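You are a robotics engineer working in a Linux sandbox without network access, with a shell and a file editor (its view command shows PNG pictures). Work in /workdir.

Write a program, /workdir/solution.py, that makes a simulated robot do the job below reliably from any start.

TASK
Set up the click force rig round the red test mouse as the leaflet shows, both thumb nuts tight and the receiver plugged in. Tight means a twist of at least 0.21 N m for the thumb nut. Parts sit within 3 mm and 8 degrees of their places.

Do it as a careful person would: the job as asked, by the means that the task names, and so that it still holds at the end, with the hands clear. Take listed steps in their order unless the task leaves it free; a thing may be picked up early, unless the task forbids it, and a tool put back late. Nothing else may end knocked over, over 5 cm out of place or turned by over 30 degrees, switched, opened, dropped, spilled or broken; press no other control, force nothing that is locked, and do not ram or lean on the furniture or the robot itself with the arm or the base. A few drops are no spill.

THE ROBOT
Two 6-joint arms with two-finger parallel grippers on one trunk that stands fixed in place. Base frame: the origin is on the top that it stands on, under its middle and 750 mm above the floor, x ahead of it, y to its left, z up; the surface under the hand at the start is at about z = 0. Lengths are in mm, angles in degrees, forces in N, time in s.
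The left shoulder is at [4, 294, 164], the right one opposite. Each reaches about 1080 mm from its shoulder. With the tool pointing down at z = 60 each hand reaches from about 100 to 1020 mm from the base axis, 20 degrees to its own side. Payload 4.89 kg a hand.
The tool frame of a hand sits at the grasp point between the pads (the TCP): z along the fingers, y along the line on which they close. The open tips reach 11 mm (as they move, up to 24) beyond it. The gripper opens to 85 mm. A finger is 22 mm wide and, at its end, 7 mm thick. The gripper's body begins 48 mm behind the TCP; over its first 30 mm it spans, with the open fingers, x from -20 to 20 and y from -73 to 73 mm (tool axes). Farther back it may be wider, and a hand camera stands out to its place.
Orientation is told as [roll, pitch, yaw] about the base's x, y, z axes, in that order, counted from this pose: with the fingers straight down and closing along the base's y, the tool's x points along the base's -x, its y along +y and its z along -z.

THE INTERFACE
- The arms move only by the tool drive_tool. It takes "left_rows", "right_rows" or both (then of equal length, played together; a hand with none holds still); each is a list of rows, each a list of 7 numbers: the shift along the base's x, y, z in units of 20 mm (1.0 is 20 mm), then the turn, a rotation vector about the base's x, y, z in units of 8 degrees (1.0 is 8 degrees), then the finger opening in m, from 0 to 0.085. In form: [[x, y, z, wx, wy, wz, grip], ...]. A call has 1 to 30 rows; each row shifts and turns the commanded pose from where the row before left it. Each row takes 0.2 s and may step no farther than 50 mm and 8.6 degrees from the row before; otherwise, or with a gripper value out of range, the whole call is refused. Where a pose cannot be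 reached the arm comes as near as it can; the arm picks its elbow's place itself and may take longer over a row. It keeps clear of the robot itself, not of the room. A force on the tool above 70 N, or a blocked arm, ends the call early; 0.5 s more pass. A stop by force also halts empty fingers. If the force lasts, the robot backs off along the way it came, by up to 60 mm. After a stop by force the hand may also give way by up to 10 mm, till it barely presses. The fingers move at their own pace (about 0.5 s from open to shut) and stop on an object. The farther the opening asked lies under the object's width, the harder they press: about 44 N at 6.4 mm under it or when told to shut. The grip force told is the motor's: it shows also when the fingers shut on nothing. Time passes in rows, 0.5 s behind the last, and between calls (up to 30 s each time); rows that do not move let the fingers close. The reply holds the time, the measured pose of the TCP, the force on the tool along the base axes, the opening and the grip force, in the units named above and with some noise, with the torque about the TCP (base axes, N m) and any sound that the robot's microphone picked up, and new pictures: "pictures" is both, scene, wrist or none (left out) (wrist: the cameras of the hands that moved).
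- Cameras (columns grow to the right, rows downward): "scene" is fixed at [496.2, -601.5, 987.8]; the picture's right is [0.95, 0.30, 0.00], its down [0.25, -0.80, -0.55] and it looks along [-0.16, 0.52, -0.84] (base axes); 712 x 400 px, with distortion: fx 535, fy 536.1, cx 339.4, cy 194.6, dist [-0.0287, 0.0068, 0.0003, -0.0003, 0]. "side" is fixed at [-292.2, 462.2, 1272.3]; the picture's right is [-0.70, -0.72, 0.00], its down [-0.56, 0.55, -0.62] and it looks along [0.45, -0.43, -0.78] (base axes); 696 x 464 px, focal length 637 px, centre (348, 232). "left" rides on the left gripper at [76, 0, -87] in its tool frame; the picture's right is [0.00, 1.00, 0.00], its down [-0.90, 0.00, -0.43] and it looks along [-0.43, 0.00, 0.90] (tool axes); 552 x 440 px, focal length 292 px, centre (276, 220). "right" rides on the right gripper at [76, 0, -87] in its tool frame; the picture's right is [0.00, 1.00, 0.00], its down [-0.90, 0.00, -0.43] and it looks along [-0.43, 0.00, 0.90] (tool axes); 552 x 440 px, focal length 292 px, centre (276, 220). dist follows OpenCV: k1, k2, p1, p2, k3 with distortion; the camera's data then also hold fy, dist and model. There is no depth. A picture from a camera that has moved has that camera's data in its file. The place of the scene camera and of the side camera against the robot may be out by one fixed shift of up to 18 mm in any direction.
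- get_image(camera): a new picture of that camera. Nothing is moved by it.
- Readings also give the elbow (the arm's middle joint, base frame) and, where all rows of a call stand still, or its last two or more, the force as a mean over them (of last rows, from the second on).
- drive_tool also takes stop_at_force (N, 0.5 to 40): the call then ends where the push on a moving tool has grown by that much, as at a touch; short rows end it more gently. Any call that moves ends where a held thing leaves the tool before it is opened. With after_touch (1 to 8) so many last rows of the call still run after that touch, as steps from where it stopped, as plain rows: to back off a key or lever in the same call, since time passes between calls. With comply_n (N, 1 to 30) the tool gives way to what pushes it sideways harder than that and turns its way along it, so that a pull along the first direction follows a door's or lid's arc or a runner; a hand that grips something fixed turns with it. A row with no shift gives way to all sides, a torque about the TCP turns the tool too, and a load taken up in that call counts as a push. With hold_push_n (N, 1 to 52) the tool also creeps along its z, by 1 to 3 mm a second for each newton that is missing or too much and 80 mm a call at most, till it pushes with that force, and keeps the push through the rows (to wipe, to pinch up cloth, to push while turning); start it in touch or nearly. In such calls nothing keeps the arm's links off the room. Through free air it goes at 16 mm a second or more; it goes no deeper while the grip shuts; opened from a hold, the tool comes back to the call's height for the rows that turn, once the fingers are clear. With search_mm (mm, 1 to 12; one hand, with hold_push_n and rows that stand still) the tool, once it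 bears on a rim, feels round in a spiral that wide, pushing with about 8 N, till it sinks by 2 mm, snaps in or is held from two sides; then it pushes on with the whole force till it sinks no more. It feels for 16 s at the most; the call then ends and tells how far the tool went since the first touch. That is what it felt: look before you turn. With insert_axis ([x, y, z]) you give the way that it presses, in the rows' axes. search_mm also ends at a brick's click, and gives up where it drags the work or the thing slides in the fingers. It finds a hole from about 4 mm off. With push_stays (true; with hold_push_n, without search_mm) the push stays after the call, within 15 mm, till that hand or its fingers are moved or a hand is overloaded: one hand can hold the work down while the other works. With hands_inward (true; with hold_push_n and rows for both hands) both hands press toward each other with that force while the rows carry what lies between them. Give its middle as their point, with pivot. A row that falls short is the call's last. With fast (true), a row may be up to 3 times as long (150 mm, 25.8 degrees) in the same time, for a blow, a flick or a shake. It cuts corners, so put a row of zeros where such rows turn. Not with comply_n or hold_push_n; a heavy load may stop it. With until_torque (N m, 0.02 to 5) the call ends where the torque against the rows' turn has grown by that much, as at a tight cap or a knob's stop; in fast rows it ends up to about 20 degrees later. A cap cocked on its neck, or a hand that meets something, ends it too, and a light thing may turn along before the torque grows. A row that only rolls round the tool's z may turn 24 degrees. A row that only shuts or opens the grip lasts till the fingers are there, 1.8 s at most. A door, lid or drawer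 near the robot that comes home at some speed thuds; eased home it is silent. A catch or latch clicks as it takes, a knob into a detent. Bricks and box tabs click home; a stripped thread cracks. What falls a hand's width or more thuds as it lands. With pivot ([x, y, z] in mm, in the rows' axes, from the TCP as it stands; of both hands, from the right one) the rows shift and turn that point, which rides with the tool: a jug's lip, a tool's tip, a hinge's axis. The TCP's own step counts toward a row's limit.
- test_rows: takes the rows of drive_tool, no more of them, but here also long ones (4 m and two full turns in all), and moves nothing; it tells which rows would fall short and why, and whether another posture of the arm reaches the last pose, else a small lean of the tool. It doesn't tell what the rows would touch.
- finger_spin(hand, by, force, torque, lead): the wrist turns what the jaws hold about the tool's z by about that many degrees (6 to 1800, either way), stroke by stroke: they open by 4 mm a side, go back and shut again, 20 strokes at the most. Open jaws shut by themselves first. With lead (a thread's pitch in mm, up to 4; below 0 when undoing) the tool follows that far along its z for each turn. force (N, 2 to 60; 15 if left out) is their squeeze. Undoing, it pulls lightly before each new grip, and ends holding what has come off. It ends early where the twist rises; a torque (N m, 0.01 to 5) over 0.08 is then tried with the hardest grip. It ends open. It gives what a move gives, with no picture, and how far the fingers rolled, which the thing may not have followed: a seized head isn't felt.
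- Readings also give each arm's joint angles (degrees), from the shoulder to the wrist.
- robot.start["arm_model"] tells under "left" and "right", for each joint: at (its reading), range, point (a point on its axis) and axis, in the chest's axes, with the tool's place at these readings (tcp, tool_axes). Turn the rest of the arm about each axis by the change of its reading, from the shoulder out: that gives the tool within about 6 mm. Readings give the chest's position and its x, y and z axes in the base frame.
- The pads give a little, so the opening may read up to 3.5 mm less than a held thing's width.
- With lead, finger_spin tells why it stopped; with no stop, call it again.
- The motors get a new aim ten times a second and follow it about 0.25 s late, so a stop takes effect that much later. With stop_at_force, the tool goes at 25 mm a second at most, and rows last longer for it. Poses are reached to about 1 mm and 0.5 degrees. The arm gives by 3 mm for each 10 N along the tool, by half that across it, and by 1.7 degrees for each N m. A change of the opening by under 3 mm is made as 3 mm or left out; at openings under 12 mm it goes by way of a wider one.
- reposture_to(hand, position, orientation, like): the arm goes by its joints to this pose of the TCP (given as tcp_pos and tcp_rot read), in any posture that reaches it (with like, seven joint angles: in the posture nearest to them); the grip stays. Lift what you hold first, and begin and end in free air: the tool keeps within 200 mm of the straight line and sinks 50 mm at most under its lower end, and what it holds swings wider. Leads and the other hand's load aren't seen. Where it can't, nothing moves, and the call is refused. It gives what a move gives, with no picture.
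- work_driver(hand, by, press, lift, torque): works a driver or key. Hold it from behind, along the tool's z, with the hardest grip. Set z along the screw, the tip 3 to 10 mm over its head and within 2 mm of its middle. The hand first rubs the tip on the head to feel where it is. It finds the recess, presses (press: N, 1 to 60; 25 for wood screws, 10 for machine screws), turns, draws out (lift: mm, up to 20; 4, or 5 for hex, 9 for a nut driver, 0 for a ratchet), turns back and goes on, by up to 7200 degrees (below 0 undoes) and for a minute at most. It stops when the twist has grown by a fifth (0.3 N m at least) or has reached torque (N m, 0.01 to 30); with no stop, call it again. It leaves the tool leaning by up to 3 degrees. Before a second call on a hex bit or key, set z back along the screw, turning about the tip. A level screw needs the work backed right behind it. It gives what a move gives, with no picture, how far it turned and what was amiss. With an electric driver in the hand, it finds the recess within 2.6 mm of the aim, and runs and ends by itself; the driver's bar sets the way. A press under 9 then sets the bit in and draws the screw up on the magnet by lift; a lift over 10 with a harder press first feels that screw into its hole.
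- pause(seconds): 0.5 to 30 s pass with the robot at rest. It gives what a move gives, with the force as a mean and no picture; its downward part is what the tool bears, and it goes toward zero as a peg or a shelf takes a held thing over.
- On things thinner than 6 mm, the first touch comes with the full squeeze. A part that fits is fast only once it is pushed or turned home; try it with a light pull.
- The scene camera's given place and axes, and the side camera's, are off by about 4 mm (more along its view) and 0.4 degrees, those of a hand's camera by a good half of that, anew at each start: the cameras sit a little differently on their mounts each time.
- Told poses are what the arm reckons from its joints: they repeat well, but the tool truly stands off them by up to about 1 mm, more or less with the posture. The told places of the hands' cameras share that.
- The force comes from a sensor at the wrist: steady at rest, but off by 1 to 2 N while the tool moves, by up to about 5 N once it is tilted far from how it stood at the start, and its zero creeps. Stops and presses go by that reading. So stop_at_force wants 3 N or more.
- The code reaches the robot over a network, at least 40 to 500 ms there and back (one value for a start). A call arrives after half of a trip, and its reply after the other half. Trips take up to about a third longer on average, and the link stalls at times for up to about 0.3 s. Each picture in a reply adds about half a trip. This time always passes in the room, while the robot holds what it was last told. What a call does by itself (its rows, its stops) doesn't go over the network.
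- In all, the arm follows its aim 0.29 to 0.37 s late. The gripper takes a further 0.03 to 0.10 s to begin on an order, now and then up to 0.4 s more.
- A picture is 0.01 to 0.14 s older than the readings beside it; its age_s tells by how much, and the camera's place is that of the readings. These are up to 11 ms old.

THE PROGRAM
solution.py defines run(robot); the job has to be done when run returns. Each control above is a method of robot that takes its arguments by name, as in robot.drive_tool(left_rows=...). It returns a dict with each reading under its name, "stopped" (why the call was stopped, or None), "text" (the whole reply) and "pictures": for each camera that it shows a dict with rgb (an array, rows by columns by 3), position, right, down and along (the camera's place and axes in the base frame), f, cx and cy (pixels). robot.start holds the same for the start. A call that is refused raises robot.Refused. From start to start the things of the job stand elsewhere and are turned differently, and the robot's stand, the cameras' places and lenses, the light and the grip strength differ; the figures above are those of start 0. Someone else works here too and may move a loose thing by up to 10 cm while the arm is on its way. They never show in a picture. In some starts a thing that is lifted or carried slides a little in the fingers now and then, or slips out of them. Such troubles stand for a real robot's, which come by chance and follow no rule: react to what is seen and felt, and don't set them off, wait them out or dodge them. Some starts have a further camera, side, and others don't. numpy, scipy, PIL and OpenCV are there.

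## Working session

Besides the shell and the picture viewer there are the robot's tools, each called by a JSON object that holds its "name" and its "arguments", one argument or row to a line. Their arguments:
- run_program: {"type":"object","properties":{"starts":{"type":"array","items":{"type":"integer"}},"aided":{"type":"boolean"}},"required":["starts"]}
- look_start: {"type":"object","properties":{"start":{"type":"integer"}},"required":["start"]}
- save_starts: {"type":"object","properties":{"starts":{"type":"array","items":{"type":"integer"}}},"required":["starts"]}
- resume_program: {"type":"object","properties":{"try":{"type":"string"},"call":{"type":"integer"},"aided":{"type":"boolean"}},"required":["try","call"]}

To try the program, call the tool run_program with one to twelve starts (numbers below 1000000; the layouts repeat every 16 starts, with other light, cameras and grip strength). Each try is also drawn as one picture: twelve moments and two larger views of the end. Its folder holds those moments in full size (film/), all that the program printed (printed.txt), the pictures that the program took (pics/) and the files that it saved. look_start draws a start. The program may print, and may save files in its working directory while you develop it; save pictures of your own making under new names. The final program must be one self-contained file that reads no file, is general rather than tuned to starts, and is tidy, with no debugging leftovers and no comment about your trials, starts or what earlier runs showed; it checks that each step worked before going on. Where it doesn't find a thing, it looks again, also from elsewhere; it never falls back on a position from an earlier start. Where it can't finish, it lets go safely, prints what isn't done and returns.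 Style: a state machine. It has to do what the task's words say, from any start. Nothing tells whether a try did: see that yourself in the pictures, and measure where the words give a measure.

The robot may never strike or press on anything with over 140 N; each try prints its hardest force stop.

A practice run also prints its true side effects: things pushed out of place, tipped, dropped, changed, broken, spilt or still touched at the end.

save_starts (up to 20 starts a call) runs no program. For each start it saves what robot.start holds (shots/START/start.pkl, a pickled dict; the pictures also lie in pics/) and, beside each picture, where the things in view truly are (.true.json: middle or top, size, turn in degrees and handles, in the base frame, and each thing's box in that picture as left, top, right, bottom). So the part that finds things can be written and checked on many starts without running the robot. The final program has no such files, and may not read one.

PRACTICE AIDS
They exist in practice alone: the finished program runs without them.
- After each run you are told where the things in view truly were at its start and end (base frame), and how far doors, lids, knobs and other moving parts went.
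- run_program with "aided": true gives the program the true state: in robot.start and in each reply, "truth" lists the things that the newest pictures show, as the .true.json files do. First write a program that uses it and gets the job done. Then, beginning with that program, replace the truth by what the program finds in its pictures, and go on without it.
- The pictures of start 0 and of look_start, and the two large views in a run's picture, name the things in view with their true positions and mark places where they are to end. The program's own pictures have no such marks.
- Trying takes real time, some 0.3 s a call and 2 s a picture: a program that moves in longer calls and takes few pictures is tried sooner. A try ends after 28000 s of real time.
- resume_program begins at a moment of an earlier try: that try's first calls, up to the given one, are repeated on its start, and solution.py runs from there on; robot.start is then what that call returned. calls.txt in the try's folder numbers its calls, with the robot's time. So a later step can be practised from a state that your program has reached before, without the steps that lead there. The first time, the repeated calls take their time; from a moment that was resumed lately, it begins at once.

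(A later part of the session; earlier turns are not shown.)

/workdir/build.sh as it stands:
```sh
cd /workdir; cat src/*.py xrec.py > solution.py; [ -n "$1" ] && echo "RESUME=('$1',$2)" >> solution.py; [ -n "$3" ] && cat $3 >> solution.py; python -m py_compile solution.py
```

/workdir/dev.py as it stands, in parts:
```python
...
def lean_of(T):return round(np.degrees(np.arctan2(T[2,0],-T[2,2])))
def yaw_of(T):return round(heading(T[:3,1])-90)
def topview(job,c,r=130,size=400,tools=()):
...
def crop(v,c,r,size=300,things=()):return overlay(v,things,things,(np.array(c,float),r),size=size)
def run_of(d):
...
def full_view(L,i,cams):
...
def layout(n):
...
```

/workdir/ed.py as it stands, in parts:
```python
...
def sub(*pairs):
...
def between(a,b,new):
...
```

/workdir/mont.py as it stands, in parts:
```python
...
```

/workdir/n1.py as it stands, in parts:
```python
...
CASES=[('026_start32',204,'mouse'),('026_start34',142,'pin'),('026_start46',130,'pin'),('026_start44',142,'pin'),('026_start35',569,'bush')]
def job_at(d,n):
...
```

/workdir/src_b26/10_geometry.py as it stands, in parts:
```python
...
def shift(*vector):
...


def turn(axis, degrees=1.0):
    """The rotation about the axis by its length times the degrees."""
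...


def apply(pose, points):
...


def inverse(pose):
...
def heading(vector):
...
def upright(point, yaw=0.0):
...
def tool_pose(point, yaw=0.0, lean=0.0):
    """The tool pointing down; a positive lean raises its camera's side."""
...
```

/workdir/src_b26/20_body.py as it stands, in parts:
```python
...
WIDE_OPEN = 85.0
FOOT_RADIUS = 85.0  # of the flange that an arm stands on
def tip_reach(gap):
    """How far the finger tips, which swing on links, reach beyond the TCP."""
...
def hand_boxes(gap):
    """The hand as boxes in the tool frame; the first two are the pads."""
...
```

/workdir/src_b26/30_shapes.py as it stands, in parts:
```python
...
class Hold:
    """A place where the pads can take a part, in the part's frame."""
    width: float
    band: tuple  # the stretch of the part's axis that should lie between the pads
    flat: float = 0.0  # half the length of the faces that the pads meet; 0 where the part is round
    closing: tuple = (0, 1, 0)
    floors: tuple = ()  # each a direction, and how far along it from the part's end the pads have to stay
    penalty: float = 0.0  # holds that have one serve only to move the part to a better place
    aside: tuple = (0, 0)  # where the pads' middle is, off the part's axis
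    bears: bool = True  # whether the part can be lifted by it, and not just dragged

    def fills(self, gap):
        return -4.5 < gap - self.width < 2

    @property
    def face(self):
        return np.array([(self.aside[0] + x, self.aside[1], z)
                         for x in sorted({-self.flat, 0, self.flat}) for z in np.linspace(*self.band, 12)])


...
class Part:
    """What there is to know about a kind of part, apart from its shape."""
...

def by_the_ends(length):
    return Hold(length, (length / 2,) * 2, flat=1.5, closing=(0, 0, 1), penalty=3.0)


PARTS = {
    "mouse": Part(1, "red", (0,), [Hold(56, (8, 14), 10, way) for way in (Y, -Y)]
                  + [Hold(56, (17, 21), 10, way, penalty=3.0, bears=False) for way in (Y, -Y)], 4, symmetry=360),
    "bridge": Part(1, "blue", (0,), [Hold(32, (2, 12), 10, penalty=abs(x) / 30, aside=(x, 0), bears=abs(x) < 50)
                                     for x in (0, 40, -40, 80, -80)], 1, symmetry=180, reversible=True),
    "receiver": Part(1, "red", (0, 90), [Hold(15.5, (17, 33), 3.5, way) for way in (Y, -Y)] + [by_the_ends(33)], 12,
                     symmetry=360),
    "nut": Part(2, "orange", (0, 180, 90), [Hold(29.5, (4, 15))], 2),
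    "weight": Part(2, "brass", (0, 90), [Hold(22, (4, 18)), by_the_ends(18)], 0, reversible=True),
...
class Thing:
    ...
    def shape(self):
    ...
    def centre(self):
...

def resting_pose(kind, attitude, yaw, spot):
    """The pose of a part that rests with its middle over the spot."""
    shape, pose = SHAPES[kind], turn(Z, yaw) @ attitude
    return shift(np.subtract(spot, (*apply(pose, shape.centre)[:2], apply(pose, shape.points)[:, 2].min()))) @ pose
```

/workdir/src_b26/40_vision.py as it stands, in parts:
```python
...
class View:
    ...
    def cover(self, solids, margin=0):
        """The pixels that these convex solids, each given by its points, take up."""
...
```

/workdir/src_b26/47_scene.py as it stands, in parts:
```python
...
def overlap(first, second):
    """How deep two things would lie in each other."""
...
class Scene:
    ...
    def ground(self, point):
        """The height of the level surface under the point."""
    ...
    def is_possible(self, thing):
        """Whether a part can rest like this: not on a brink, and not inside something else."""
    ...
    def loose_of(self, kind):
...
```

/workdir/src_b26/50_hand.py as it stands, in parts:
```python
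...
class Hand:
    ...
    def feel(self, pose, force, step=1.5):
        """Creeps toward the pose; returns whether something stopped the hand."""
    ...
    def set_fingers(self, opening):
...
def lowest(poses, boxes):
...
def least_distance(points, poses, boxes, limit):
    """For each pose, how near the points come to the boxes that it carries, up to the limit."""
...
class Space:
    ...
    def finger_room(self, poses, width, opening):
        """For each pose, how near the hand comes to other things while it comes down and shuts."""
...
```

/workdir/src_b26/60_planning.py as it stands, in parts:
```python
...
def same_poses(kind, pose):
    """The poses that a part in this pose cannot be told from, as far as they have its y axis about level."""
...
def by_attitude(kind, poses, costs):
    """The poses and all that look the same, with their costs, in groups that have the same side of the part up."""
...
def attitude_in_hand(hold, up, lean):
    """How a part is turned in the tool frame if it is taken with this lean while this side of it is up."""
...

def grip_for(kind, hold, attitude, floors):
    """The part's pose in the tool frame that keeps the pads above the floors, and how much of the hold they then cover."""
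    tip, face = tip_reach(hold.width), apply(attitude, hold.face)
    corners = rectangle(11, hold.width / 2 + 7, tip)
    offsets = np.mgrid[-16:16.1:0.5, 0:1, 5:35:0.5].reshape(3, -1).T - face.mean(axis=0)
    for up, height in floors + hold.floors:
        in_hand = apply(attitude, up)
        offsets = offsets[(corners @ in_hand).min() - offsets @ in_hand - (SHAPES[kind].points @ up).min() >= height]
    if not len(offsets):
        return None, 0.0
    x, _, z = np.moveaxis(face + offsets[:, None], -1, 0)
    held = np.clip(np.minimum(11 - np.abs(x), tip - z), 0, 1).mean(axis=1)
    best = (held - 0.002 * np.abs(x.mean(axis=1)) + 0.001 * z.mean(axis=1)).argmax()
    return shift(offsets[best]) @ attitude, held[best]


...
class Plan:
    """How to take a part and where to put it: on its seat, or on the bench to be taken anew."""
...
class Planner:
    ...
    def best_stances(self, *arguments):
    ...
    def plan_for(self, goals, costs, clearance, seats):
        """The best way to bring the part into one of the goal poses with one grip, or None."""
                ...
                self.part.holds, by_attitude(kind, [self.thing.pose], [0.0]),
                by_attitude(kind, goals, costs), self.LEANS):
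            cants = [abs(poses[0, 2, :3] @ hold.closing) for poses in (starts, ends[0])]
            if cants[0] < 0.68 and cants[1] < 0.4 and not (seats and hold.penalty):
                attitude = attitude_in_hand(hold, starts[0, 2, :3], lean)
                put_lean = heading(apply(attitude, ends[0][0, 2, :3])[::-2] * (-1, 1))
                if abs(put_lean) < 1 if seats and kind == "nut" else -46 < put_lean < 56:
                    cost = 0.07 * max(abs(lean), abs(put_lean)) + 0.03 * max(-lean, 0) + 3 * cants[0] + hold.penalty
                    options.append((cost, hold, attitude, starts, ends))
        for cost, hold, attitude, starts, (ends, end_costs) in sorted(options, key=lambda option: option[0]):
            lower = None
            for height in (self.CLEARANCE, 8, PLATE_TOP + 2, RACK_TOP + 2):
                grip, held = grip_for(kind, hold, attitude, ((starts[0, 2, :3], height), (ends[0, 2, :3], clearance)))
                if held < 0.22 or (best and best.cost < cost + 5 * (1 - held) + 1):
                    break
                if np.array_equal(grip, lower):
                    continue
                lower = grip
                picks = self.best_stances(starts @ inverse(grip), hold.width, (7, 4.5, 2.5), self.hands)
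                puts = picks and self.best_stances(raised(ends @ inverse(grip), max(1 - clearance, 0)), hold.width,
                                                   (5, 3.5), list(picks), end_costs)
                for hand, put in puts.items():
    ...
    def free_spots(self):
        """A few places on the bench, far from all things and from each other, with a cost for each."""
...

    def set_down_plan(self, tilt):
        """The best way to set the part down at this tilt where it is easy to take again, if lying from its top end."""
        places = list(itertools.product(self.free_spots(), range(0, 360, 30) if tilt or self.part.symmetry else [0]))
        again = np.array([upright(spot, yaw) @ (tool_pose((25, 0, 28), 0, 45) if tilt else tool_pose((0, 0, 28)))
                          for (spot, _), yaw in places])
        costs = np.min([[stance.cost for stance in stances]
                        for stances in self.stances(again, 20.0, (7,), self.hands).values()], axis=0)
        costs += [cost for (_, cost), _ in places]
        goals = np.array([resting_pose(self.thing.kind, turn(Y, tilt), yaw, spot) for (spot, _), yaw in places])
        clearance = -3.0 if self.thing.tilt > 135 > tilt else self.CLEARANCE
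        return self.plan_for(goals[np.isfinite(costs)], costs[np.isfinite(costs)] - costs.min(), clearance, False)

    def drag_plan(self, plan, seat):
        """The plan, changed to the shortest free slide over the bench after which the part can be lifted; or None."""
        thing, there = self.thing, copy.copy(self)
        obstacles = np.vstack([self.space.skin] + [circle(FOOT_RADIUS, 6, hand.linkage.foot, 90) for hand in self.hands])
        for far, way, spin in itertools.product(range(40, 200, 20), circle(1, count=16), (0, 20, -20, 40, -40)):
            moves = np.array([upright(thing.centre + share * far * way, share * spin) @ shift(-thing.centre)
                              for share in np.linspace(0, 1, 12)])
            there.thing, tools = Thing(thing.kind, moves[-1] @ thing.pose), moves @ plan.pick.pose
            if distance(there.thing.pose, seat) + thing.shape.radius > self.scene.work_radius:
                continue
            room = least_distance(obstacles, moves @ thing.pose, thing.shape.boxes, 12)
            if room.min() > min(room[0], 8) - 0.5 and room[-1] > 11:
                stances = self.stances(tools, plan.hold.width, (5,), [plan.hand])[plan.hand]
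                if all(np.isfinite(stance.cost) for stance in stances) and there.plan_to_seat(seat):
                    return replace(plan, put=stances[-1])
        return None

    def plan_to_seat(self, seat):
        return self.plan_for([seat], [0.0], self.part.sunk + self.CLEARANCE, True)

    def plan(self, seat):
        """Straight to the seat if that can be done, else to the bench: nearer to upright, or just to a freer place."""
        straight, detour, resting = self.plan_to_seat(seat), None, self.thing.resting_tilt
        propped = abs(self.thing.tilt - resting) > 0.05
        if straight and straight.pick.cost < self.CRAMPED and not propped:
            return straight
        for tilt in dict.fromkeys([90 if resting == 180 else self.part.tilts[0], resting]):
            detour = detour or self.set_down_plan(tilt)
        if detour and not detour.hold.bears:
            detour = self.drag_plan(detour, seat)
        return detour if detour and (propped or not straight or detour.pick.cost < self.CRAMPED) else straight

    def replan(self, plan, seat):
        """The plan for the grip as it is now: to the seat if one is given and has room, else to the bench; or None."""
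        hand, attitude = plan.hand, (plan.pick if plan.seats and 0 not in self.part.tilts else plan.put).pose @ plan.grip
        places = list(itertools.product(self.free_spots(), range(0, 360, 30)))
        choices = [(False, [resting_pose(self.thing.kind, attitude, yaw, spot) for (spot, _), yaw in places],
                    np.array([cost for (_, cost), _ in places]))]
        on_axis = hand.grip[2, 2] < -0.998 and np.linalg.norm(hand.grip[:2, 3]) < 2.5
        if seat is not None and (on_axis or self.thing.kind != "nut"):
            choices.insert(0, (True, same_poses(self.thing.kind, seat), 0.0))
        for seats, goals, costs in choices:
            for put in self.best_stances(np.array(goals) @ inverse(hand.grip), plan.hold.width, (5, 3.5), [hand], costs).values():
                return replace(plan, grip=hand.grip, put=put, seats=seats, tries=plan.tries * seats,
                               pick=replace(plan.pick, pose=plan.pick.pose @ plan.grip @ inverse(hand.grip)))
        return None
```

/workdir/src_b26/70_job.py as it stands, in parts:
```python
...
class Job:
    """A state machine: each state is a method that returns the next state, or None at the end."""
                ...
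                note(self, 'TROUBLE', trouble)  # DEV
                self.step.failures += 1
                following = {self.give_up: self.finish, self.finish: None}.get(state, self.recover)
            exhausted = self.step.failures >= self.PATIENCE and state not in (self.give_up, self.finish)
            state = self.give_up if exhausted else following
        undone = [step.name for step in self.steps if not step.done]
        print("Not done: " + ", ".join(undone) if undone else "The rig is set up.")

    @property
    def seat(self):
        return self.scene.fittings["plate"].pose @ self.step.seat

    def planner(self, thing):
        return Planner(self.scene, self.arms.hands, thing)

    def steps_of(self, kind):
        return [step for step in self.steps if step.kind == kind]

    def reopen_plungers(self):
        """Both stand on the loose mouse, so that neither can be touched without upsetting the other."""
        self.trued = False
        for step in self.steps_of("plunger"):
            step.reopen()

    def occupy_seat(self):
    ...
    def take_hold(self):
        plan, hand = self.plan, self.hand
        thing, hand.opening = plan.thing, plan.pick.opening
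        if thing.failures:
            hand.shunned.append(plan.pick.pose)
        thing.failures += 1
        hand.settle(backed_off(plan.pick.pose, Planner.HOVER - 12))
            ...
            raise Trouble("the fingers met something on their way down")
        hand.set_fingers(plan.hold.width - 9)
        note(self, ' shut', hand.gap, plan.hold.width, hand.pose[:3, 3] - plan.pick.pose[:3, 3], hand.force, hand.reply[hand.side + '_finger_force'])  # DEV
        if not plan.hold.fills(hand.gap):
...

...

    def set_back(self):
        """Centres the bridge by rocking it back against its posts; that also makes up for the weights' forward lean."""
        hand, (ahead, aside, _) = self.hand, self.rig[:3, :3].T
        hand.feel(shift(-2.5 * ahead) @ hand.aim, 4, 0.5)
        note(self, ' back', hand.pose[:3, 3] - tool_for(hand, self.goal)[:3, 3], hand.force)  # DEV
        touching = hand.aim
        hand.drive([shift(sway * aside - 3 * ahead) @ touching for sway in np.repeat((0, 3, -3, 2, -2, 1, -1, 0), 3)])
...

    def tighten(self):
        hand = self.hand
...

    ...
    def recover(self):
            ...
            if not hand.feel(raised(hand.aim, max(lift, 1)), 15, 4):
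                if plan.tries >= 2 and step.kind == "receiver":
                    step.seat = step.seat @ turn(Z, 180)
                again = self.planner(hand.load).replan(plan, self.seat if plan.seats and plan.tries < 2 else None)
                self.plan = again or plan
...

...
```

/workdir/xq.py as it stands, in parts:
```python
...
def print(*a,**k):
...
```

```bash
cd /workdir; grep -n -B2 -A3 "^[0-9]* receiver approach" runs/026_start32/notes.txt | head; sed -n '/DROP carry receiver/,/mouse approach/p' runs/026_start37/notes.txt | cut -c1-150 | grep -v "^[0-9]* [a-z_]*$"
cat > x12.py <<'E'
init0,verify0=Job.__init__,Job.verify
def init(self,robot):
    init0(self,robot);self.steps[4].seat=self.steps[4].seat@turn(Z,180)
def verify(self):
    nxt=verify0(self)
    return None if self.steps[4].done else nxt
Job.__init__,Job.verify=init,verify
E
```

```text
80-141  on pin [-0.1   0.2   0.39] 0.47 0.96
81-141 choose
82:141 receiver approach
83-141  plan left [ 259.63 -238.11   25.5 ] [ 259.63 -238.11   49.  ] [-0.  0. 40.] True 1.63 29.5
84-143  seen [ 0.86 -0.69  0.  ] 0.9 0.0
85-143 grasp
170  DROP carry receiver [ 323. -157.   96.] 233,-171,4/-89/90
170 TROUBLE test drop
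177  rig [-0.02  0.03 -0.12] -0.01 0.73 922
177  on receiver [-0.6  -1.64  0.07] 1.53 0.0
182  rig [-0.    0.54 -0.66] -0.03 0.57 753
182  on receiver [0.77 0.55 0.06] 2.8 0.0
187  rig [0.03 0.25 0.22] -0.08 0.66 826
187  on receiver [-1.33 -1.21  0.15] 0.15 0.0
187 receiver approach
187  plan left [ 232.27 -170.23    3.9 ] [ 232.27 -170.23   25.4 ] [  0.  -16.5  21.5] False 5.65 47.0
189  seen [0.12 0.02 0.  ] 0.7 90.0
192  shut 32.8 33 [ 0.01  0.41 -0.6 ] [-0.32  0.13  0.64] 20.1
193  grip [-1.02  0.   -0.74] 0.55 90
199  held still [0.56 0.44 0.53 0.47] [-0.  0.  0.] 0.0
204  down [ 0.67 -0.77  0.04] [-0.3 -0.1  1.1]
207 receiver approach
207  plan left [179.53 -40.03   3.9 ] [198.7  -28.65  26.88] [11.18  0.   43.68] True 8.1 29.5
209  seen [-0.77 -0.41  0.  ] 0.88 90.0
212  shut 16.0 15.5 [-0.25 -0.14  0.82] [-0.53 -0.72 -0.13] 22.0
213  grip [-0.79 -0.    0.53] 0.82 72
219  held still [0.62 0.49 0.44 0.41] [ 0. -0.  0.] 0.0
219  rig [ 0.83  0.05 -0.05] -0.06 0.74 1017
224  in False [ 0.28  0.15 -3.26] [ 0.4 -0.2  3.8]
225  down True [-0.12 -0.15  4.64] [ 1.2 -0.8  0.8]
226  plug [-1.32 -3.35  0.44] [ 0.68 -0.21  6.8 ] the left tool went since the first touch: [-1.5, -3.2, -4.4]
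234  rig [ 1.13  0.25 -0.5 ] -0.04 0.73 1024
234  on receiver [ 0.22 -0.28  4.33] 5.33 0.82
239  rig [ 0.15  0.56 -0.69] -0.04 0.55 700
239  on receiver [-0.48  0.19  3.6 ] 0.95 0.88
245  shut 16.0 15.5 [ 1.2  -0.85  0.39] [-0.65 -0.29  1.31] 22.3
246  grip [-0.03 -0.    0.39] 0.82 36
248  down False [ 0.75 -0.66  3.6 ] [-0.5  0.   1.2]
249  plug [-0.05 -0.66 -3.3 ] [-0.53 -0.29  9.96] the left tool went since the first touch: [-0.7, 0.0, -6.6] heard: snap stopped in row 4 (left hand)
255  rig [ 0.12  0.68 -0.47] -0.08 0.64 818
255  on receiver [ 0.52 -0.53 -2.44] 1.12 0.9
255 mouse approach
```

```bash
cd /workdir; sh build.sh 026_start32 141 x12.py
```

```text
(no output)
```

{"name": "resume_program", "arguments": {
  "try": "026_start32",
  "call": 141,
  "aided": true
}}

```text
start 32: the program ran to its end; ended at 330 s after 26 calls; force stops 0; side effects: none; picture: runs/027_start32/film.png
truly, at the start (base frame, mm): locating pin middle [358.0, 187.0, 14.0], turned -51.0 degrees; locating pin middle [360.0, 269.0, 14.0], turned 97.0 degrees; locating pin middle [357.0, 119.0, 14.0], turned -136.0 degrees; locating pin middle [231.0, -180.0, 14.0], turned -77.0 degrees; red test mouse middle [416.0, 35.0, 16.0], turned -90.0 degrees; guide bridge middle [409.0, -414.0, 6.0], turned -148.0 degrees; spacer middle [108.0, 45.0, 20.0], turned 165.0 degrees; guide bush middle [342.0, 316.0, 10.0], turned -45.0 degrees; plunger middle [135.0, -60.0, 8.0], turned 147.0 degrees; ring weight middle [169.0, -155.0, 9.0], turned 152.0 degrees; spacer middle [202.0, 45.0, 20.0], turned 65.0 degrees; guide bush middle [233.0, -100.0, 10.0], turned -131.0 degrees; plunger middle [360.0, -282.0, 8.0], turned 119.0 degrees; ring weight middle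 [283.0, -317.0, 9.0], turned -82.0 degrees; red receiver middle [260.0, -238.0, 26.0], turned -89.0 degrees; thumb nut middle [244.0, -46.0, 8.0], turned 11.0 degrees
truly, at the end (base frame, mm): locating pin middle [402.0, -157.0, 19.0], turned -96.0 degrees; locating pin middle [312.0, -102.0, 19.0], turned 96.0 degrees; locating pin middle [402.0, -104.0, 19.0], turned -151.0 degrees; locating pin middle [312.0, -158.0, 19.0], turned -77.0 degrees; red test mouse middle [416.0, 35.0, 16.0], turned -90.0 degrees; guide bridge middle [409.0, -414.0, 6.0], turned -148.0 degrees; spacer middle [108.0, 45.0, 20.0], turned 165.0 degrees; guide bush middle [342.0, 316.0, 10.0], turned -45.0 degrees; plunger middle [135.0, -60.0, 8.0], turned 147.0 degrees; ring weight middle [169.0, -155.0, 9.0], turned 152.0 degrees; spacer middle [202.0, 45.0, 20.0], turned 65.0 degrees; guide bush middle [233.0, -100.0, 10.0], turned -131.0 degrees; plunger middle [360.0, -282.0, 8.0], turned 119.0 degrees; ring weight middle [283.0, -317.0, 9.0], turned -82.0 degrees; red receiver middle [322.0, -208.0, 38.0], turned 90.0 degrees; thumb nut middle [244.0, -46.0, 8.0], turned 11.0 degrees
Not done: mouse, spacer 1, spacer 2, bridge, thumb nut 1, thumb nut 2, bush 1, bush 2, plunger 1, plunger 2, weight 1, weight 2
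26 calls real 44 cpu 3
```

```bash
cd /workdir; cat runs/027_start32/notes.txt | cut -c1-200; cat > n3.py <<'E'
from dev import *
L,C=run_of('027_start32')
ims=[]
for i in range(len(L)):
    if L[i][0]=='get_image':
        v=full_view(L,i,C);r=[t for t in L[i][2].get('truth',[]) if 'red receiver' in t['name']]
        if r:ims.append(crop(v,r[0]['centre'],35,300))
print(len(ims));cv2.imwrite('v/n3.png',np.hstack(ims[:6]))
E
python n3.py
```

```text
0 choose
0 receiver approach
0  plan left [ 259.63 -238.11   25.5 ] [ 259.63 -238.11   49.  ] [-0.  0. 40.] True 1.33 29.5
2  seen [ 0.85 -0.42  0.  ] 0.88 0.0
2 grasp
6  shut 16.0 15.5 [ 0.12 -0.66  0.5 ] [0.05 0.28 0.05] 25.3
7  grip [0.01 0.   0.18] 0.74 34
8 carry
10 align
14  held still [0.72 0.6  0.56 0.51] [ 0. -0.  0.] 0.0
14  rig [-0.19  0.23 -0.13] 0.01 0.74 822
14 enter
17  in True [-0.2  -0.52 -1.44] [-1.3 -0.1  0.6]
18  search [-0.4  -0.62 -5.74] [-1.07  0.49  5.63] the left tool went since the first touch: [-0.3, -0.5, -4.4] stopped in row 4 (left hand): it sank and bears again, or is held from two sides
18 lower
19  down False [0.   0.   5.26] [0.  0.2 0.3]
19 plug_in
20  plug [-1.1   0.1  -0.04] [-0.27  1.12  9.22] the left tool went since the first touch: [-1.2, 0.3, -5.2] heard: snap stopped in row 4 (left hand): it sank and bears again, or is held from two side
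20 release
22 verify
26  rig [-0.15  0.24 -0.03] 0.04 0.68 803
26  on receiver [-0.16 -0.45 -0.72] 1.03 0.9
6
```

View /workdir/v/n3.png

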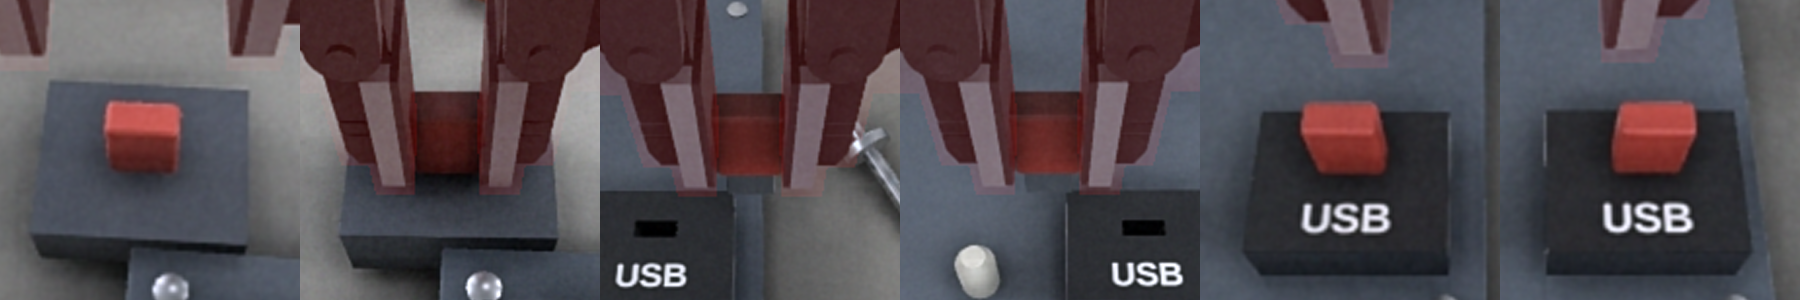

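```bash
cd /workdir; export OMP_NUM_THREADS=1; cat > e2.py <<'E'
from ed import *
sub('''                if plan.tries >= 2 and step.kind == "receiver":
                    step.seat = step.seat @ turn(Z, 180)
''','')
between('    def set_back(self):','    def tighten(self):','''    def set_back(self):
        """Draws the bridge back against its posts, which makes up for the weights' forward lean."""
        self.hand.feel(shift(-2.5 * self.rig[:3, 0]) @ self.hand.aim, 4, 0.5)
        return self.release

''')
sub('''def grip_for(kind, hold, attitude, floors):
    """The part's pose in the tool frame that keeps the pads above the floors, and how much of the hold they then cover."""
''','''def grip_for(kind, hold, attitude, floors, off_middle):
    """The part's pose in the tool frame that keeps the pads above the floors, and how much of the hold they then cover."""
''','''    offsets = np.mgrid[-16:16.1:0.5, 0:1, 5:35:0.5].reshape(3, -1).T - face.mean(axis=0)
''','''    offsets = np.mgrid[-16:16.1:0.5, 0:1, 5:35:0.5].reshape(3, -1).T
    offsets = offsets[offsets[:, 0] * off_middle >= off_middle ** 2] - face.mean(axis=0)
''','''                    options.append((cost, hold, attitude, starts, ends))
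        for cost, hold, attitude, starts, (ends, end_costs) in sorted(options, key=lambda option: option[0]):
''','''                    options += [(cost + abs(off_middle) / 5, hold, attitude, off_middle, starts, ends)
                                for off_middle in ((0,) if seats else (0, 7, -7, 13, -13))]
        for cost, hold, attitude, off_middle, starts, (ends, end_costs) in sorted(options, key=lambda option: option[0]):
''','''                grip, held = grip_for(kind, hold, attitude, ((starts[0, 2, :3], height), (ends[0, 2, :3], clearance)))
''','''                floors = (starts[0, 2, :3], height), (ends[0, 2, :3], clearance)
                grip, held = grip_for(kind, hold, attitude, floors, off_middle)
''')
between('''    @property
    def resting_tilt(self):''','def resting_pose','''    @property
    def at_rest(self):
        """The nearest attitude in which it would rest on a level surface."""
        part, spin = PARTS[self.kind], heading(self.pose[2, :2] * (-1, 1))
        tilt = min(part.tilts, key=lambda tilt: abs(tilt - self.tilt))
        return turn(Y, tilt) @ turn(Z, 90 * round(spin / 90) if part.symmetry else spin)


''')
between('    def set_down_plan(self, tilt):','    def drag_plan','''    def set_down_plan(self, attitude):
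        """The best way to set the part down in this attitude where it is easy to take again, if lying from its top end."""
        lying = attitude[2, 2] < 0.99
        places = list(itertools.product(self.free_spots(), range(0, 360, 30) if lying or self.part.symmetry else [0]))
        again = np.array([upright(spot, yaw) @ (tool_pose((25, 0, 28), 0, 45) if lying else tool_pose((0, 0, 28)))
                          for (spot, _), yaw in places])
        costs = np.min([[stance.cost for stance in stances]
                        for stances in self.stances(again, 20.0, (7,), self.hands).values()], axis=0)
        costs += [cost for (_, cost), _ in places]
        goals = np.array([resting_pose(self.thing.kind, attitude, yaw, spot) for (spot, _), yaw in places])
        clearance = -3.0 if self.thing.pose[2, 2] < -0.7 < attitude[2, 2] else self.CLEARANCE
        return self.plan_for(goals[np.isfinite(costs)], costs[np.isfinite(costs)] - costs.min(), clearance, False)

''')
sub('''self.plan_to_seat(seat), None, self.thing.resting_tilt
        propped = abs(self.thing.tilt - resting) > 0.05
''','''self.plan_to_seat(seat), None, self.thing.at_rest
        propped = not np.allclose(resting[2, :3], self.thing.pose[2, :3], atol=1e-3)
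''','''        for tilt in dict.fromkeys([90 if resting == 180 else self.part.tilts[0], resting]):
            detour = detour or self.set_down_plan(tilt)
''','''        righted = turn(Y, 90 if resting[2, 2] < -0.7 else self.part.tilts[0])
        for attitude in (righted,) if np.isclose(righted[2, 2], resting[2, 2]) else (righted, resting):
            detour = detour or self.set_down_plan(attitude)
''')
sub('''    "receiver": Part(1, "red", (0, 90), [Hold(15.5, (17, 33), 3.5, way) for way in (Y, -Y)] + [by_the_ends(33)], 12,
                     symmetry=360),''','''    "receiver": Part(1, "red", (0, 90), [Hold(15.5, (17, 33), 3.5, way) for way in (Y, -Y)]
                     + [Hold(7.8, (17, 33), 0, way, penalty=1.0) for way in (X, -X)]
                     + [by_the_ends(33, way) for way in (Z, -Z)], 12, symmetry=360),''',
'''def by_the_ends(length):
    return Hold(length, (length / 2,) * 2, flat=1.5, closing=(0, 0, 1), penalty=3.0)''','''def by_the_ends(length, way=Z):
    return Hold(length, (length / 2,) * 2, 1.5, way, penalty=3.0)''')
E
python e2.py; cat src_b25/70_job.py | grep -A8 "def set_back"; cat > n4.py <<'E'
from n1 import *
for d,n,kind in CASES:
    job=job_at(d,n);th=job.scene.loose_of(kind)[0]
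    for k in range(4):
        t=time.time();p=job.planner(th).plan(job.seat)
        print(d,round(time.time()-t,1),p and (p.hold.width,p.seats,round(p.cost,1),round(p.pick.cost,1),lean_of(p.pick.pose),p.grip[:3,3],p.pick.opening))
        if not p or p.seats:break
        job.scene.loose.remove(th);th=Thing(kind,p.put.pose@p.grip);job.scene.loose.append(th)
E
python n4.py
```

```text
    def set_back(self):
        """Draws the bridge back against its posts, which makes up for the forward lean of the weights."""
        hand = self.hand
        hand.feel(shift(-2.5 * self.rig[:3, 0]) @ hand.aim, 4, 0.5)
        note(self, ' back', hand.pose[:3, 3] - tool_for(hand, self.goal)[:3, 3], hand.force, said(hand))  # DEV
        return self.release

    def tighten(self):
        hand = self.hand
026_start32 4.7 (56, False, np.float64(9.9), np.float64(2.6), 15, array([-13.56,   0.  ,  26.01]), np.float64(70.0))
026_start32 0.1 (56, True, np.float64(1.0), np.float64(0.3), 0, array([ 0. ,  0. , 26.5]), np.float64(70.0))
026_start34 3.2 (28.5, False, np.float64(13.4), np.float64(3.4), 15, array([  7.  , -14.25,  24.5 ]), np.float64(42.5))
026_start34 0.6 (12, False, np.float64(7.3), np.float64(0.7), 50, array([ 4.43,  0.  , 36.02]), np.float64(26.0))
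026_start34 0.1 (12, True, np.float64(1.2), np.float64(0.1), 0, array([-0.,  0., 36.]), np.float64(26.0))
026_start46 2.6 None
026_start44 2.8 (12, False, np.float64(8.9), np.float64(4.8), 15, array([ 9.42,  0.  , 25.9 ]), np.float64(17.0))
026_start44 0.5 (12, False, np.float64(7.0), np.float64(0.6), 45, array([ 5.52,  0.  , 35.02]), np.float64(26.0))
026_start44 0.1 (12, True, np.float64(1.5), np.float64(0.2), 0, array([-0.,  0., 36.]), np.float64(26.0))
026_start35 7.4 None
```

```bash
cd /workdir; export OMP_NUM_THREADS=1; cat > n5.py <<'E'
from n1 import *
d,n,kind=CASES[4]
job=job_at(d,n);th=job.scene.loose_of(kind)[0];P=job.planner(th);hold=PARTS[kind].holds[0]
print(apply(inverse(job.scene.fittings['plate'].pose),th.centre),job.scene.fittings['plate'].pose[:3,3])
(starts,_),=by_attitude(kind,[th.pose],[0.])
for lean in (0,15,-15):
  for om in (0,7,-7):
    att=attitude_in_hand(hold,starts[0,2,:3],lean);grip,held=grip_for(kind,hold,att,((starts[0,2,:3],1.6),),om)
    poses=starts@inverse(grip)
    r=P.space.finger_room(poses,19,24);i=r.argmax()
    print(lean,om,round(held,2),r.max().round(1),yaw_of(poses[i]),[round(float(least_distance(P.space.skin,poses[[i]],hand_boxes(24)[[b]],14)[0]),1) for b in range(16)])
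E
python n5.py
```

```text
[ -9.49 -61.71  24.  ] [310.07 -79.69   0.  ]
0 0 0.73 0.0 0 [2.0, 2.0, 7.4, 7.6, 5.0, 4.9, 5.0, 4.9, 8.0, 0.0, 14.0, 14.0, 14.0, 14.0, 14.0, 14.0]
0 7 0.73 0.0 0 [0.5, 0.4, 3.5, 3.4, 0.0, 0.0, 0.0, 0.0, 8.0, 0.0, 14.0, 14.0, 14.0, 14.0, 14.0, 14.0]
0 -7 0.73 0.0 0 [2.0, 0.0, 5.3, 0.6, 12.0, 4.2, 12.0, 8.6, 9.7, 6.7, 14.0, 14.0, 14.0, 14.0, 14.0, 14.0]
15 0 0.69 0.3 -180 [2.4, 2.5, 10.5, 7.4, 6.5, 6.7, 8.3, 8.4, 6.7, 14.0, 14.0, 14.0, 14.0, 14.0, 14.0, 14.0]
15 7 0.21 0.0 0 [0.0, 0.0, 0.0, 0.0, 0.0, 0.0, 0.0, 0.0, 4.2, 0.0, 12.2, 11.8, 9.4, 14.0, 14.0, 14.0]
15 -7 0.69 0.3 -180 [2.4, 2.5, 10.5, 7.4, 6.5, 6.7, 8.3, 8.4, 6.7, 14.0, 14.0, 14.0, 14.0, 14.0, 14.0, 14.0]
-15 0 0.69 0.3 0 [2.5, 2.4, 7.4, 10.5, 6.7, 6.5, 8.4, 8.3, 14.0, 6.7, 14.0, 14.0, 14.0, 14.0, 14.0, 14.0]
-15 7 0.69 0.3 0 [2.5, 2.4, 7.4, 10.5, 6.7, 6.5, 8.4, 8.3, 14.0, 6.7, 14.0, 14.0, 14.0, 14.0, 14.0, 14.0]
-15 -7 0.21 0.0 0 [2.4, 0.0, 5.2, 0.0, 14.0, 0.0, 14.0, 5.0, 14.0, 14.0, 14.0, 14.0, 14.0, 14.0, 14.0, 14.0]
```

```bash
cd /workdir; export OMP_NUM_THREADS=1; cat > n6.py <<'E'
from dev import *
def depth(th,others):return max(max(overlap(th,o),0) for o in others)
def drop(job,th,rng):
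    sc=job.scene;others=[t for t in sc.things if t is not th];kind=th.kind
    for _ in range(200):
        u=rng.choice([0,rng.random(),1],p=[.4,.45,.15]);spot=th.centre*(1-u)+job.seat[:3,3]*u+rng.normal(0,22,3)
        W={'pin':[.1,.9],'nut':[.65,.3,.05],'bush':[.2,.25,.1,.45],'weight':[.5,.5],'spacer':[.3,.7],'receiver':[0,1]}.get(kind)
        tilt=rng.choice(PARTS[kind].tilts,p=W);att=turn(Y,tilt)@turn(Z,90*(kind=='receiver' and rng.random()<.25));yaw=rng.uniform(0,360)
        def at(spot,yaw):return Thing(kind,resting_pose(kind,att,yaw,(*spot[:2],sc.ground(spot))))
        t=at(spot,yaw)
        if depth(t,others)>.2 or not sc.is_possible(t):continue
        if 60<tilt<120 and kind!='receiver':
            sgn=rng.choice([-1,1]);far=rng.exponential(70 if tilt==90 else 15);align=rng.random()<.4
            for k in range(int(far)):
                s2=spot+sgn*apply(turn(Z,yaw),Y);t2=at(s2,yaw)
                if sc.ground(s2)<sc.ground(spot):s2=spot+sgn*apply(turn(Z,yaw),Y)*25;t2=at(s2,yaw)
                if sc.ground(s2)>sc.ground(spot):break
                if depth(t2,others)>.2:
                    if not align:break
                    y2=min((yaw-6,yaw+6),key=lambda y:depth(at(s2,y),others))
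                    if depth(at(s2,y2),others)>.2:break
                    yaw=y2
                spot=s2
        t=at(spot,yaw)
        if min(np.linalg.norm((t.centre-h.linkage.foot)[:2]) for h in job.arms.hands)>FOOT_RADIUS+t.shape.radius*.6:return t
def case(seed):
    rng=np.random.default_rng(seed);job=layout(seed%16);k=rng.integers(17)
    for s in job.steps[:k]:
        job.step=s;job.scene.loose.remove(max(job.scene.loose_of(s.kind),key=lambda t:t.score));job.occupy_seat()
    job.step=job.steps[k];th=max(job.scene.loose_of(job.step.kind),key=lambda t:t.score);new=drop(job,th,rng)
    if new:job.scene.loose.remove(th);job.scene.loose.append(new)
    return job,new or th
def solve(job,th):
    out=[]
    for k in range(6):
        p=job.planner(th).plan(job.seat)
        if not p:return False,out,th
        out.append((p.hold.width,round(float(p.pick.cost),1)))
        if p.seats:return True,out,th
        job.scene.loose.remove(th);th=Thing(th.kind,p.put.pose@p.grip);job.scene.loose.append(th)
    return False,out,th
if __name__=='__main__':
    seeds=eval(sys.argv[1]);bad=[];T=time.time()
    for seed in seeds:
        job,th=case(seed);ok,out,last=solve(job,th)
        if not ok or len(sys.argv)>2:print(seed,ok,th.kind,round(th.tilt),th.centre.round(),out,flush=True)
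        if not ok:bad.append(seed)
    print(len(bad),'of',len(seeds),bad,round(time.time()-T))
E
(timeout 570 python n6.py "range(0,300,2)" > /tmp/a.txt 2>&1 &  timeout 570 python n6.py "range(1,300,2)" > /tmp/b.txt 2>&1; wait); cat /tmp/a.txt /tmp/b.txt
```

```text
4 False bush 70 [ 390. -126.   23.] []
28 False bush 70 [384.  79.  23.] []
40 False nut 0 [402. 175.  22.] []
78 False bush 180 [301. -91.  24.] []
84 False bush 70 [357. -30.  23.] []
90 False bush 70 [143. 352.   9.] []
102 False spacer 90 [538. 225.  10.] []
112 False pin 90 [ 261. -208.    6.] []
180 False receiver 90 [ 310. -210.    4.] []
220 False plunger 81 [381.  75.  22.] []
226 False weight 0 [343. -83.  23.] []
238 False bush 70 [351. -78.  23.] []
12 of 150 [4, 28, 40, 78, 84, 90, 102, 112, 180, 220, 226, 238] 285
7 False weight 0 [ 352. -123.   23.] []
13 False weight 0 [391.  68.  23.] []
41 False bush 90 [258. 369.   9.] []
151 False bush 0 [365. -42.  24.] []
165 False nut 0 [368. -21.  22.] []
179 False weight 0 [ 336. -128.   23.] []
181 False bush 70 [344.  39.   9.] []
215 False plunger 81 [406.  -5.  22.] []
243 False weight 90 [ 329. -122.   25.] []
257 False bush 70 [354. -39.  23.] []
259 False pin 90 [224. -46.   6.] []
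291 False pin 90 [373. 106.   6.] []
12 of 150 [7, 13, 41, 151, 165, 179, 181, 215, 243, 257, 259, 291] 364
```

```bash
cd /workdir; export OMP_NUM_THREADS=1; cat > n7.py <<'E'
from n6 import *
ims=[]
for s in eval(sys.argv[1]):
    job,th=case(s);im=topview(job,th.centre,75,240);k=240/150
    for p in th.shape.pieces:
        P=apply(th.pose,p.points);cv2.polylines(im,[cv2.convexHull(np.c_[120-(P[:,1]-th.centre[1])*k,120-(P[:,0]-th.centre[0])*k].astype(np.int32))],True,(0,0,255),2)
    cv2.putText(im,str(s),(5,15),0,.5,(0,100,0),2);im[-1]=0;im[:,-1]=0;ims.append(im)
while len(ims)%6:ims.append(ims[0]*0)
cv2.imwrite('v/n7.png',np.vstack([np.hstack(ims[i:i+6]) for i in range(0,len(ims),6)]))
E
python n7.py "[4, 28, 40, 78, 84, 90, 102, 112, 180, 220, 226, 238,7, 13, 41, 151, 165, 179, 181, 215, 243, 257, 259, 291]"
```

```text
(no output)
```

View /workdir/v/n7.png

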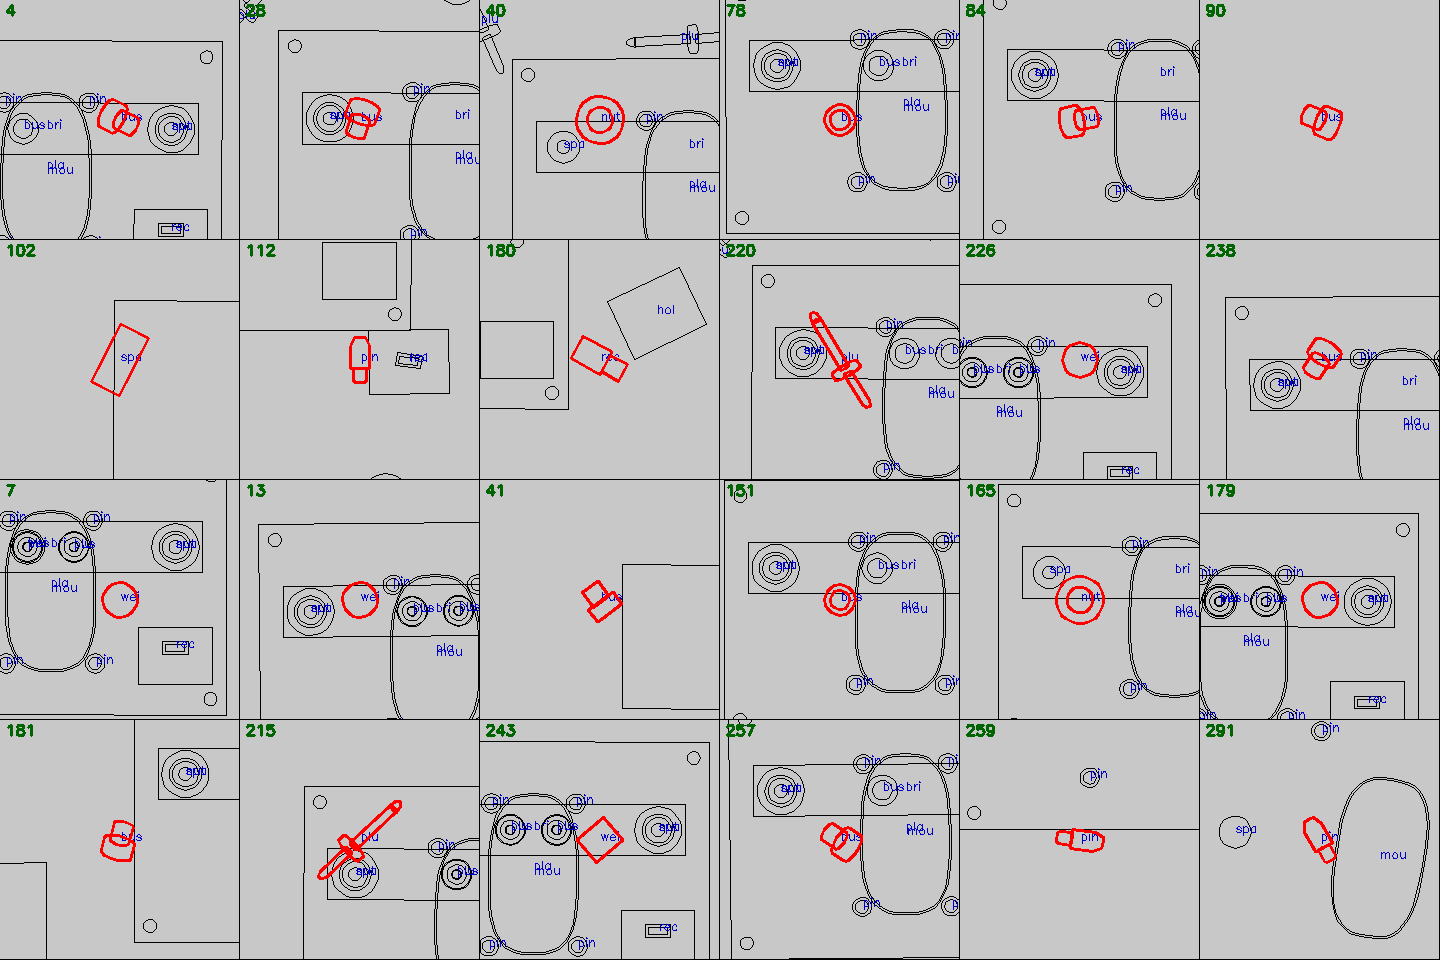

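```bash
cd /workdir; export OMP_NUM_THREADS=1; cat > e3.py <<'E'
from ed import *
sub('''    bears: bool = True  # whether the part can be lifted by it, and not just dragged

    def fills(self, gap):
        return -4.5 < gap - self.width < 2
''','''    bears: bool = True  # whether the part can be lifted by it, and not just dragged
    slack: float = 0.0  # how much narrower the part may get by turning between the pads

    def fills(self, gap):
        return max(self.width - self.slack - 4.5, 1) < gap < self.width + 2
''','''        hand.set_fingers(plan.hold.width - 9)
''','''        hand.set_fingers(plan.hold.width - plan.hold.slack - 9)
''','''    def plan_to_seat(self, seat):''','''    def makeshift_plan(self):
        """A way to move the part to a freer place, gripped from whatever side there is room on; or None."""
        thing, random, options = self.thing, np.random.default_rng(self.thing.failures), {}
        skin = apply(thing.pose, thing.shape.skin)
        for yaw, lean, cant, off_middle, deep in random.uniform((0, -45, -40, -8, -1), (360, 50, 40, 8, 8), (6000, 5)):
            tool = tool_pose(thing.centre, yaw, lean * abs(lean) / 45) @ turn(X, cant * abs(cant) / 40) @ shift(off_middle * X)
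            x, y, z = apply(inverse(tool), skin).T
            between = y[(np.abs(x) < 13) & (z < deep + 2)]
            width = np.ceil(np.ptp(between))
            tool = tool @ shift(0, (between.min() + between.max()) / 2, deep - tip_reach(min(width, WIDE_OPEN)))
            if width < WIDE_OPEN - 10 and lowest(tool[None], hand_boxes(width + 9))[0] > self.CLEARANCE:
                cost = 8 * (1 + tool[2, 2]) + 0.15 * (abs(off_middle) + width) - 0.3 * deep
                options.setdefault(width, []).append((tool, cost))
        picks = [(width, *found) for width, group in options.items() for tools, costs in [map(np.array, zip(*group))]
                 for found in self.best_stances(tools, width, (4.5, 2), self.hands, costs - costs.min()).items()
                 for found[1].cost in [found[1].cost + costs.min()]]
        for width, hand, pick in sorted(picks, key=lambda option: option[2].cost):
            hold, grip = Hold(width, (0, 0), slack=width), inverse(pick.pose) @ thing.pose
            put = self.bench_stance(hand, thing.pose, grip, width)
            if put:
                return Plan(hand, thing, hold, grip, pick, put, False, pick.cost + put.cost)
        return None

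    def bench_stance(self, hand, attitude, grip, width):
        """The best stance, or None, for setting the part down in this attitude with this grip."""
        places = list(itertools.product(self.free_spots(), range(0, 360, 30)))
        goals = np.array([resting_pose(self.thing.kind, attitude, yaw, spot) for (spot, _), yaw in places])
        costs = np.array([cost for (_, cost), _ in places])
        return self.best_stances(goals @ inverse(grip), width, (5, 3.5), [hand], costs).get(hand)

    def plan_to_seat(self, seat):''','''        return detour if detour and (propped or not straight or detour.pick.cost < self.CRAMPED) else straight
''','''        if detour and (propped or not straight or detour.pick.cost < self.CRAMPED):
            return detour
        return straight or self.makeshift_plan()
''')
between('''        hand, attitude = plan.hand, (plan.pick if plan.seats''','\n\n\n','''        hand, grip, put = plan.hand, plan.hand.grip, None
        on_axis = grip[2, 2] < -0.998 and np.linalg.norm(grip[:2, 3]) < 2.5
        if seat is not None and (on_axis or self.thing.kind != "nut"):
            tools = np.array(same_poses(self.thing.kind, seat)) @ inverse(grip)
            put = self.best_stances(tools, plan.hold.width, (5, 3.5), [hand]).get(hand)
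        seats, restful = put is not None, plan.pick if plan.seats and 0 not in self.part.tilts else plan.put
        put = put or self.bench_stance(hand, restful.pose @ plan.grip, grip, plan.hold.width)
        return put and replace(plan, grip=grip, put=put, seats=seats, tries=plan.tries * seats,
                               pick=replace(plan.pick, pose=plan.pick.pose @ plan.grip @ inverse(grip)))''')
sub('''        picks = [(width, *found) for width, group in options.items() for tools, costs in [map(np.array, zip(*group))]
                 for found in self.best_stances(tools, width, (4.5, 2), self.hands, costs - costs.min()).items()
                 for found[1].cost in [found[1].cost + costs.min()]]
''','''        picks = []
        for width, group in options.items():
            tools, costs = map(np.array, zip(*group))
            picks += [(width, *found) for found in self.best_stances(tools, width, (4.5, 2), self.hands, costs).items()]
''')
E
python e3.py; tail -5 src/60_planning.py; python n4.py;  (python n6.py "[4, 28, 40, 78, 84, 90, 102, 112, 180, 220, 226, 238]" v > /tmp/a.txt 2>&1 & python n6.py "[7, 13, 41, 151, 165, 179, 181, 215, 243, 257, 259, 291]" v > /tmp/b.txt 2>&1; wait); cat /tmp/a.txt /tmp/b.txt | sed 's/np.float64//g'
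```

```text
        put = put or self.bench_stance(hand, restful.pose @ plan.grip, grip, plan.hold.width)
        return put and replace(plan, grip=grip, put=put, seats=seats, tries=plan.tries * seats,
                               pick=replace(plan.pick, pose=plan.pick.pose @ plan.grip @ inverse(grip)))


026_start32 7.8 (56, False, np.float64(9.9), np.float64(2.6), 15, array([-13.56,   0.  ,  26.01]), np.float64(70.0))
026_start32 0.2 (56, True, np.float64(1.0), np.float64(0.3), 0, array([ 0. ,  0. , 26.5]), np.float64(70.0))
026_start34 5.1 (28.5, False, np.float64(13.4), np.float64(3.4), 15, array([  7.  , -14.25,  24.5 ]), np.float64(42.5))
026_start34 1.0 (12, False, np.float64(7.3), np.float64(0.7), 50, array([ 4.43,  0.  , 36.02]), np.float64(26.0))
026_start34 0.1 (12, True, np.float64(1.2), np.float64(0.1), 0, array([-0.,  0., 36.]), np.float64(26.0))
026_start46 9.9 (np.float64(24.0), False, np.float64(4.6), np.float64(4.3), 0, array([-2.94,  9.64, 20.46]), np.float64(33.0))
026_start46 2.2 (12, False, np.float64(8.2), np.float64(1.5), 45, array([ 5.52,  0.  , 35.02]), np.float64(26.0))
026_start46 0.1 (12, True, np.float64(1.1), np.float64(0.0), 0, array([-0.,  0., 36.]), np.float64(26.0))
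026_start44 4.9 (12, False, np.float64(8.9), np.float64(4.8), 15, array([ 9.42,  0.  , 25.9 ]), np.float64(17.0))
026_start44 0.8 (12, False, np.float64(7.0), np.float64(0.6), 45, array([ 5.52,  0.  , 35.02]), np.float64(26.0))
026_start44 0.1 (12, True, np.float64(1.5), np.float64(0.2), 0, array([-0.,  0., 36.]), np.float64(26.0))
026_start35 144.5 (np.float64(19.0), False, np.float64(4.6), np.float64(4.4), -5, array([ 0.02, -0.12, 10.68]), np.float64(28.0))
026_start35 2.8 (19, False, np.float64(7.8), np.float64(0.5), 50, array([ 4.37,  0.  , 14.04]), np.float64(33.0))
026_start35 1.9 (19, False, np.float64(5.0), np.float64(0.5), 50, array([ 5.46,  0.  , 31.87]), np.float64(33.0))
026_start35 0.1 (19, True, np.float64(2.2), np.float64(0.1), 0, array([ 0.,  0., 37.]), np.float64(33.0))
Still running in the background as job /tmp/bash_jobs.1000/862515f148e6 (pid 9204).
```

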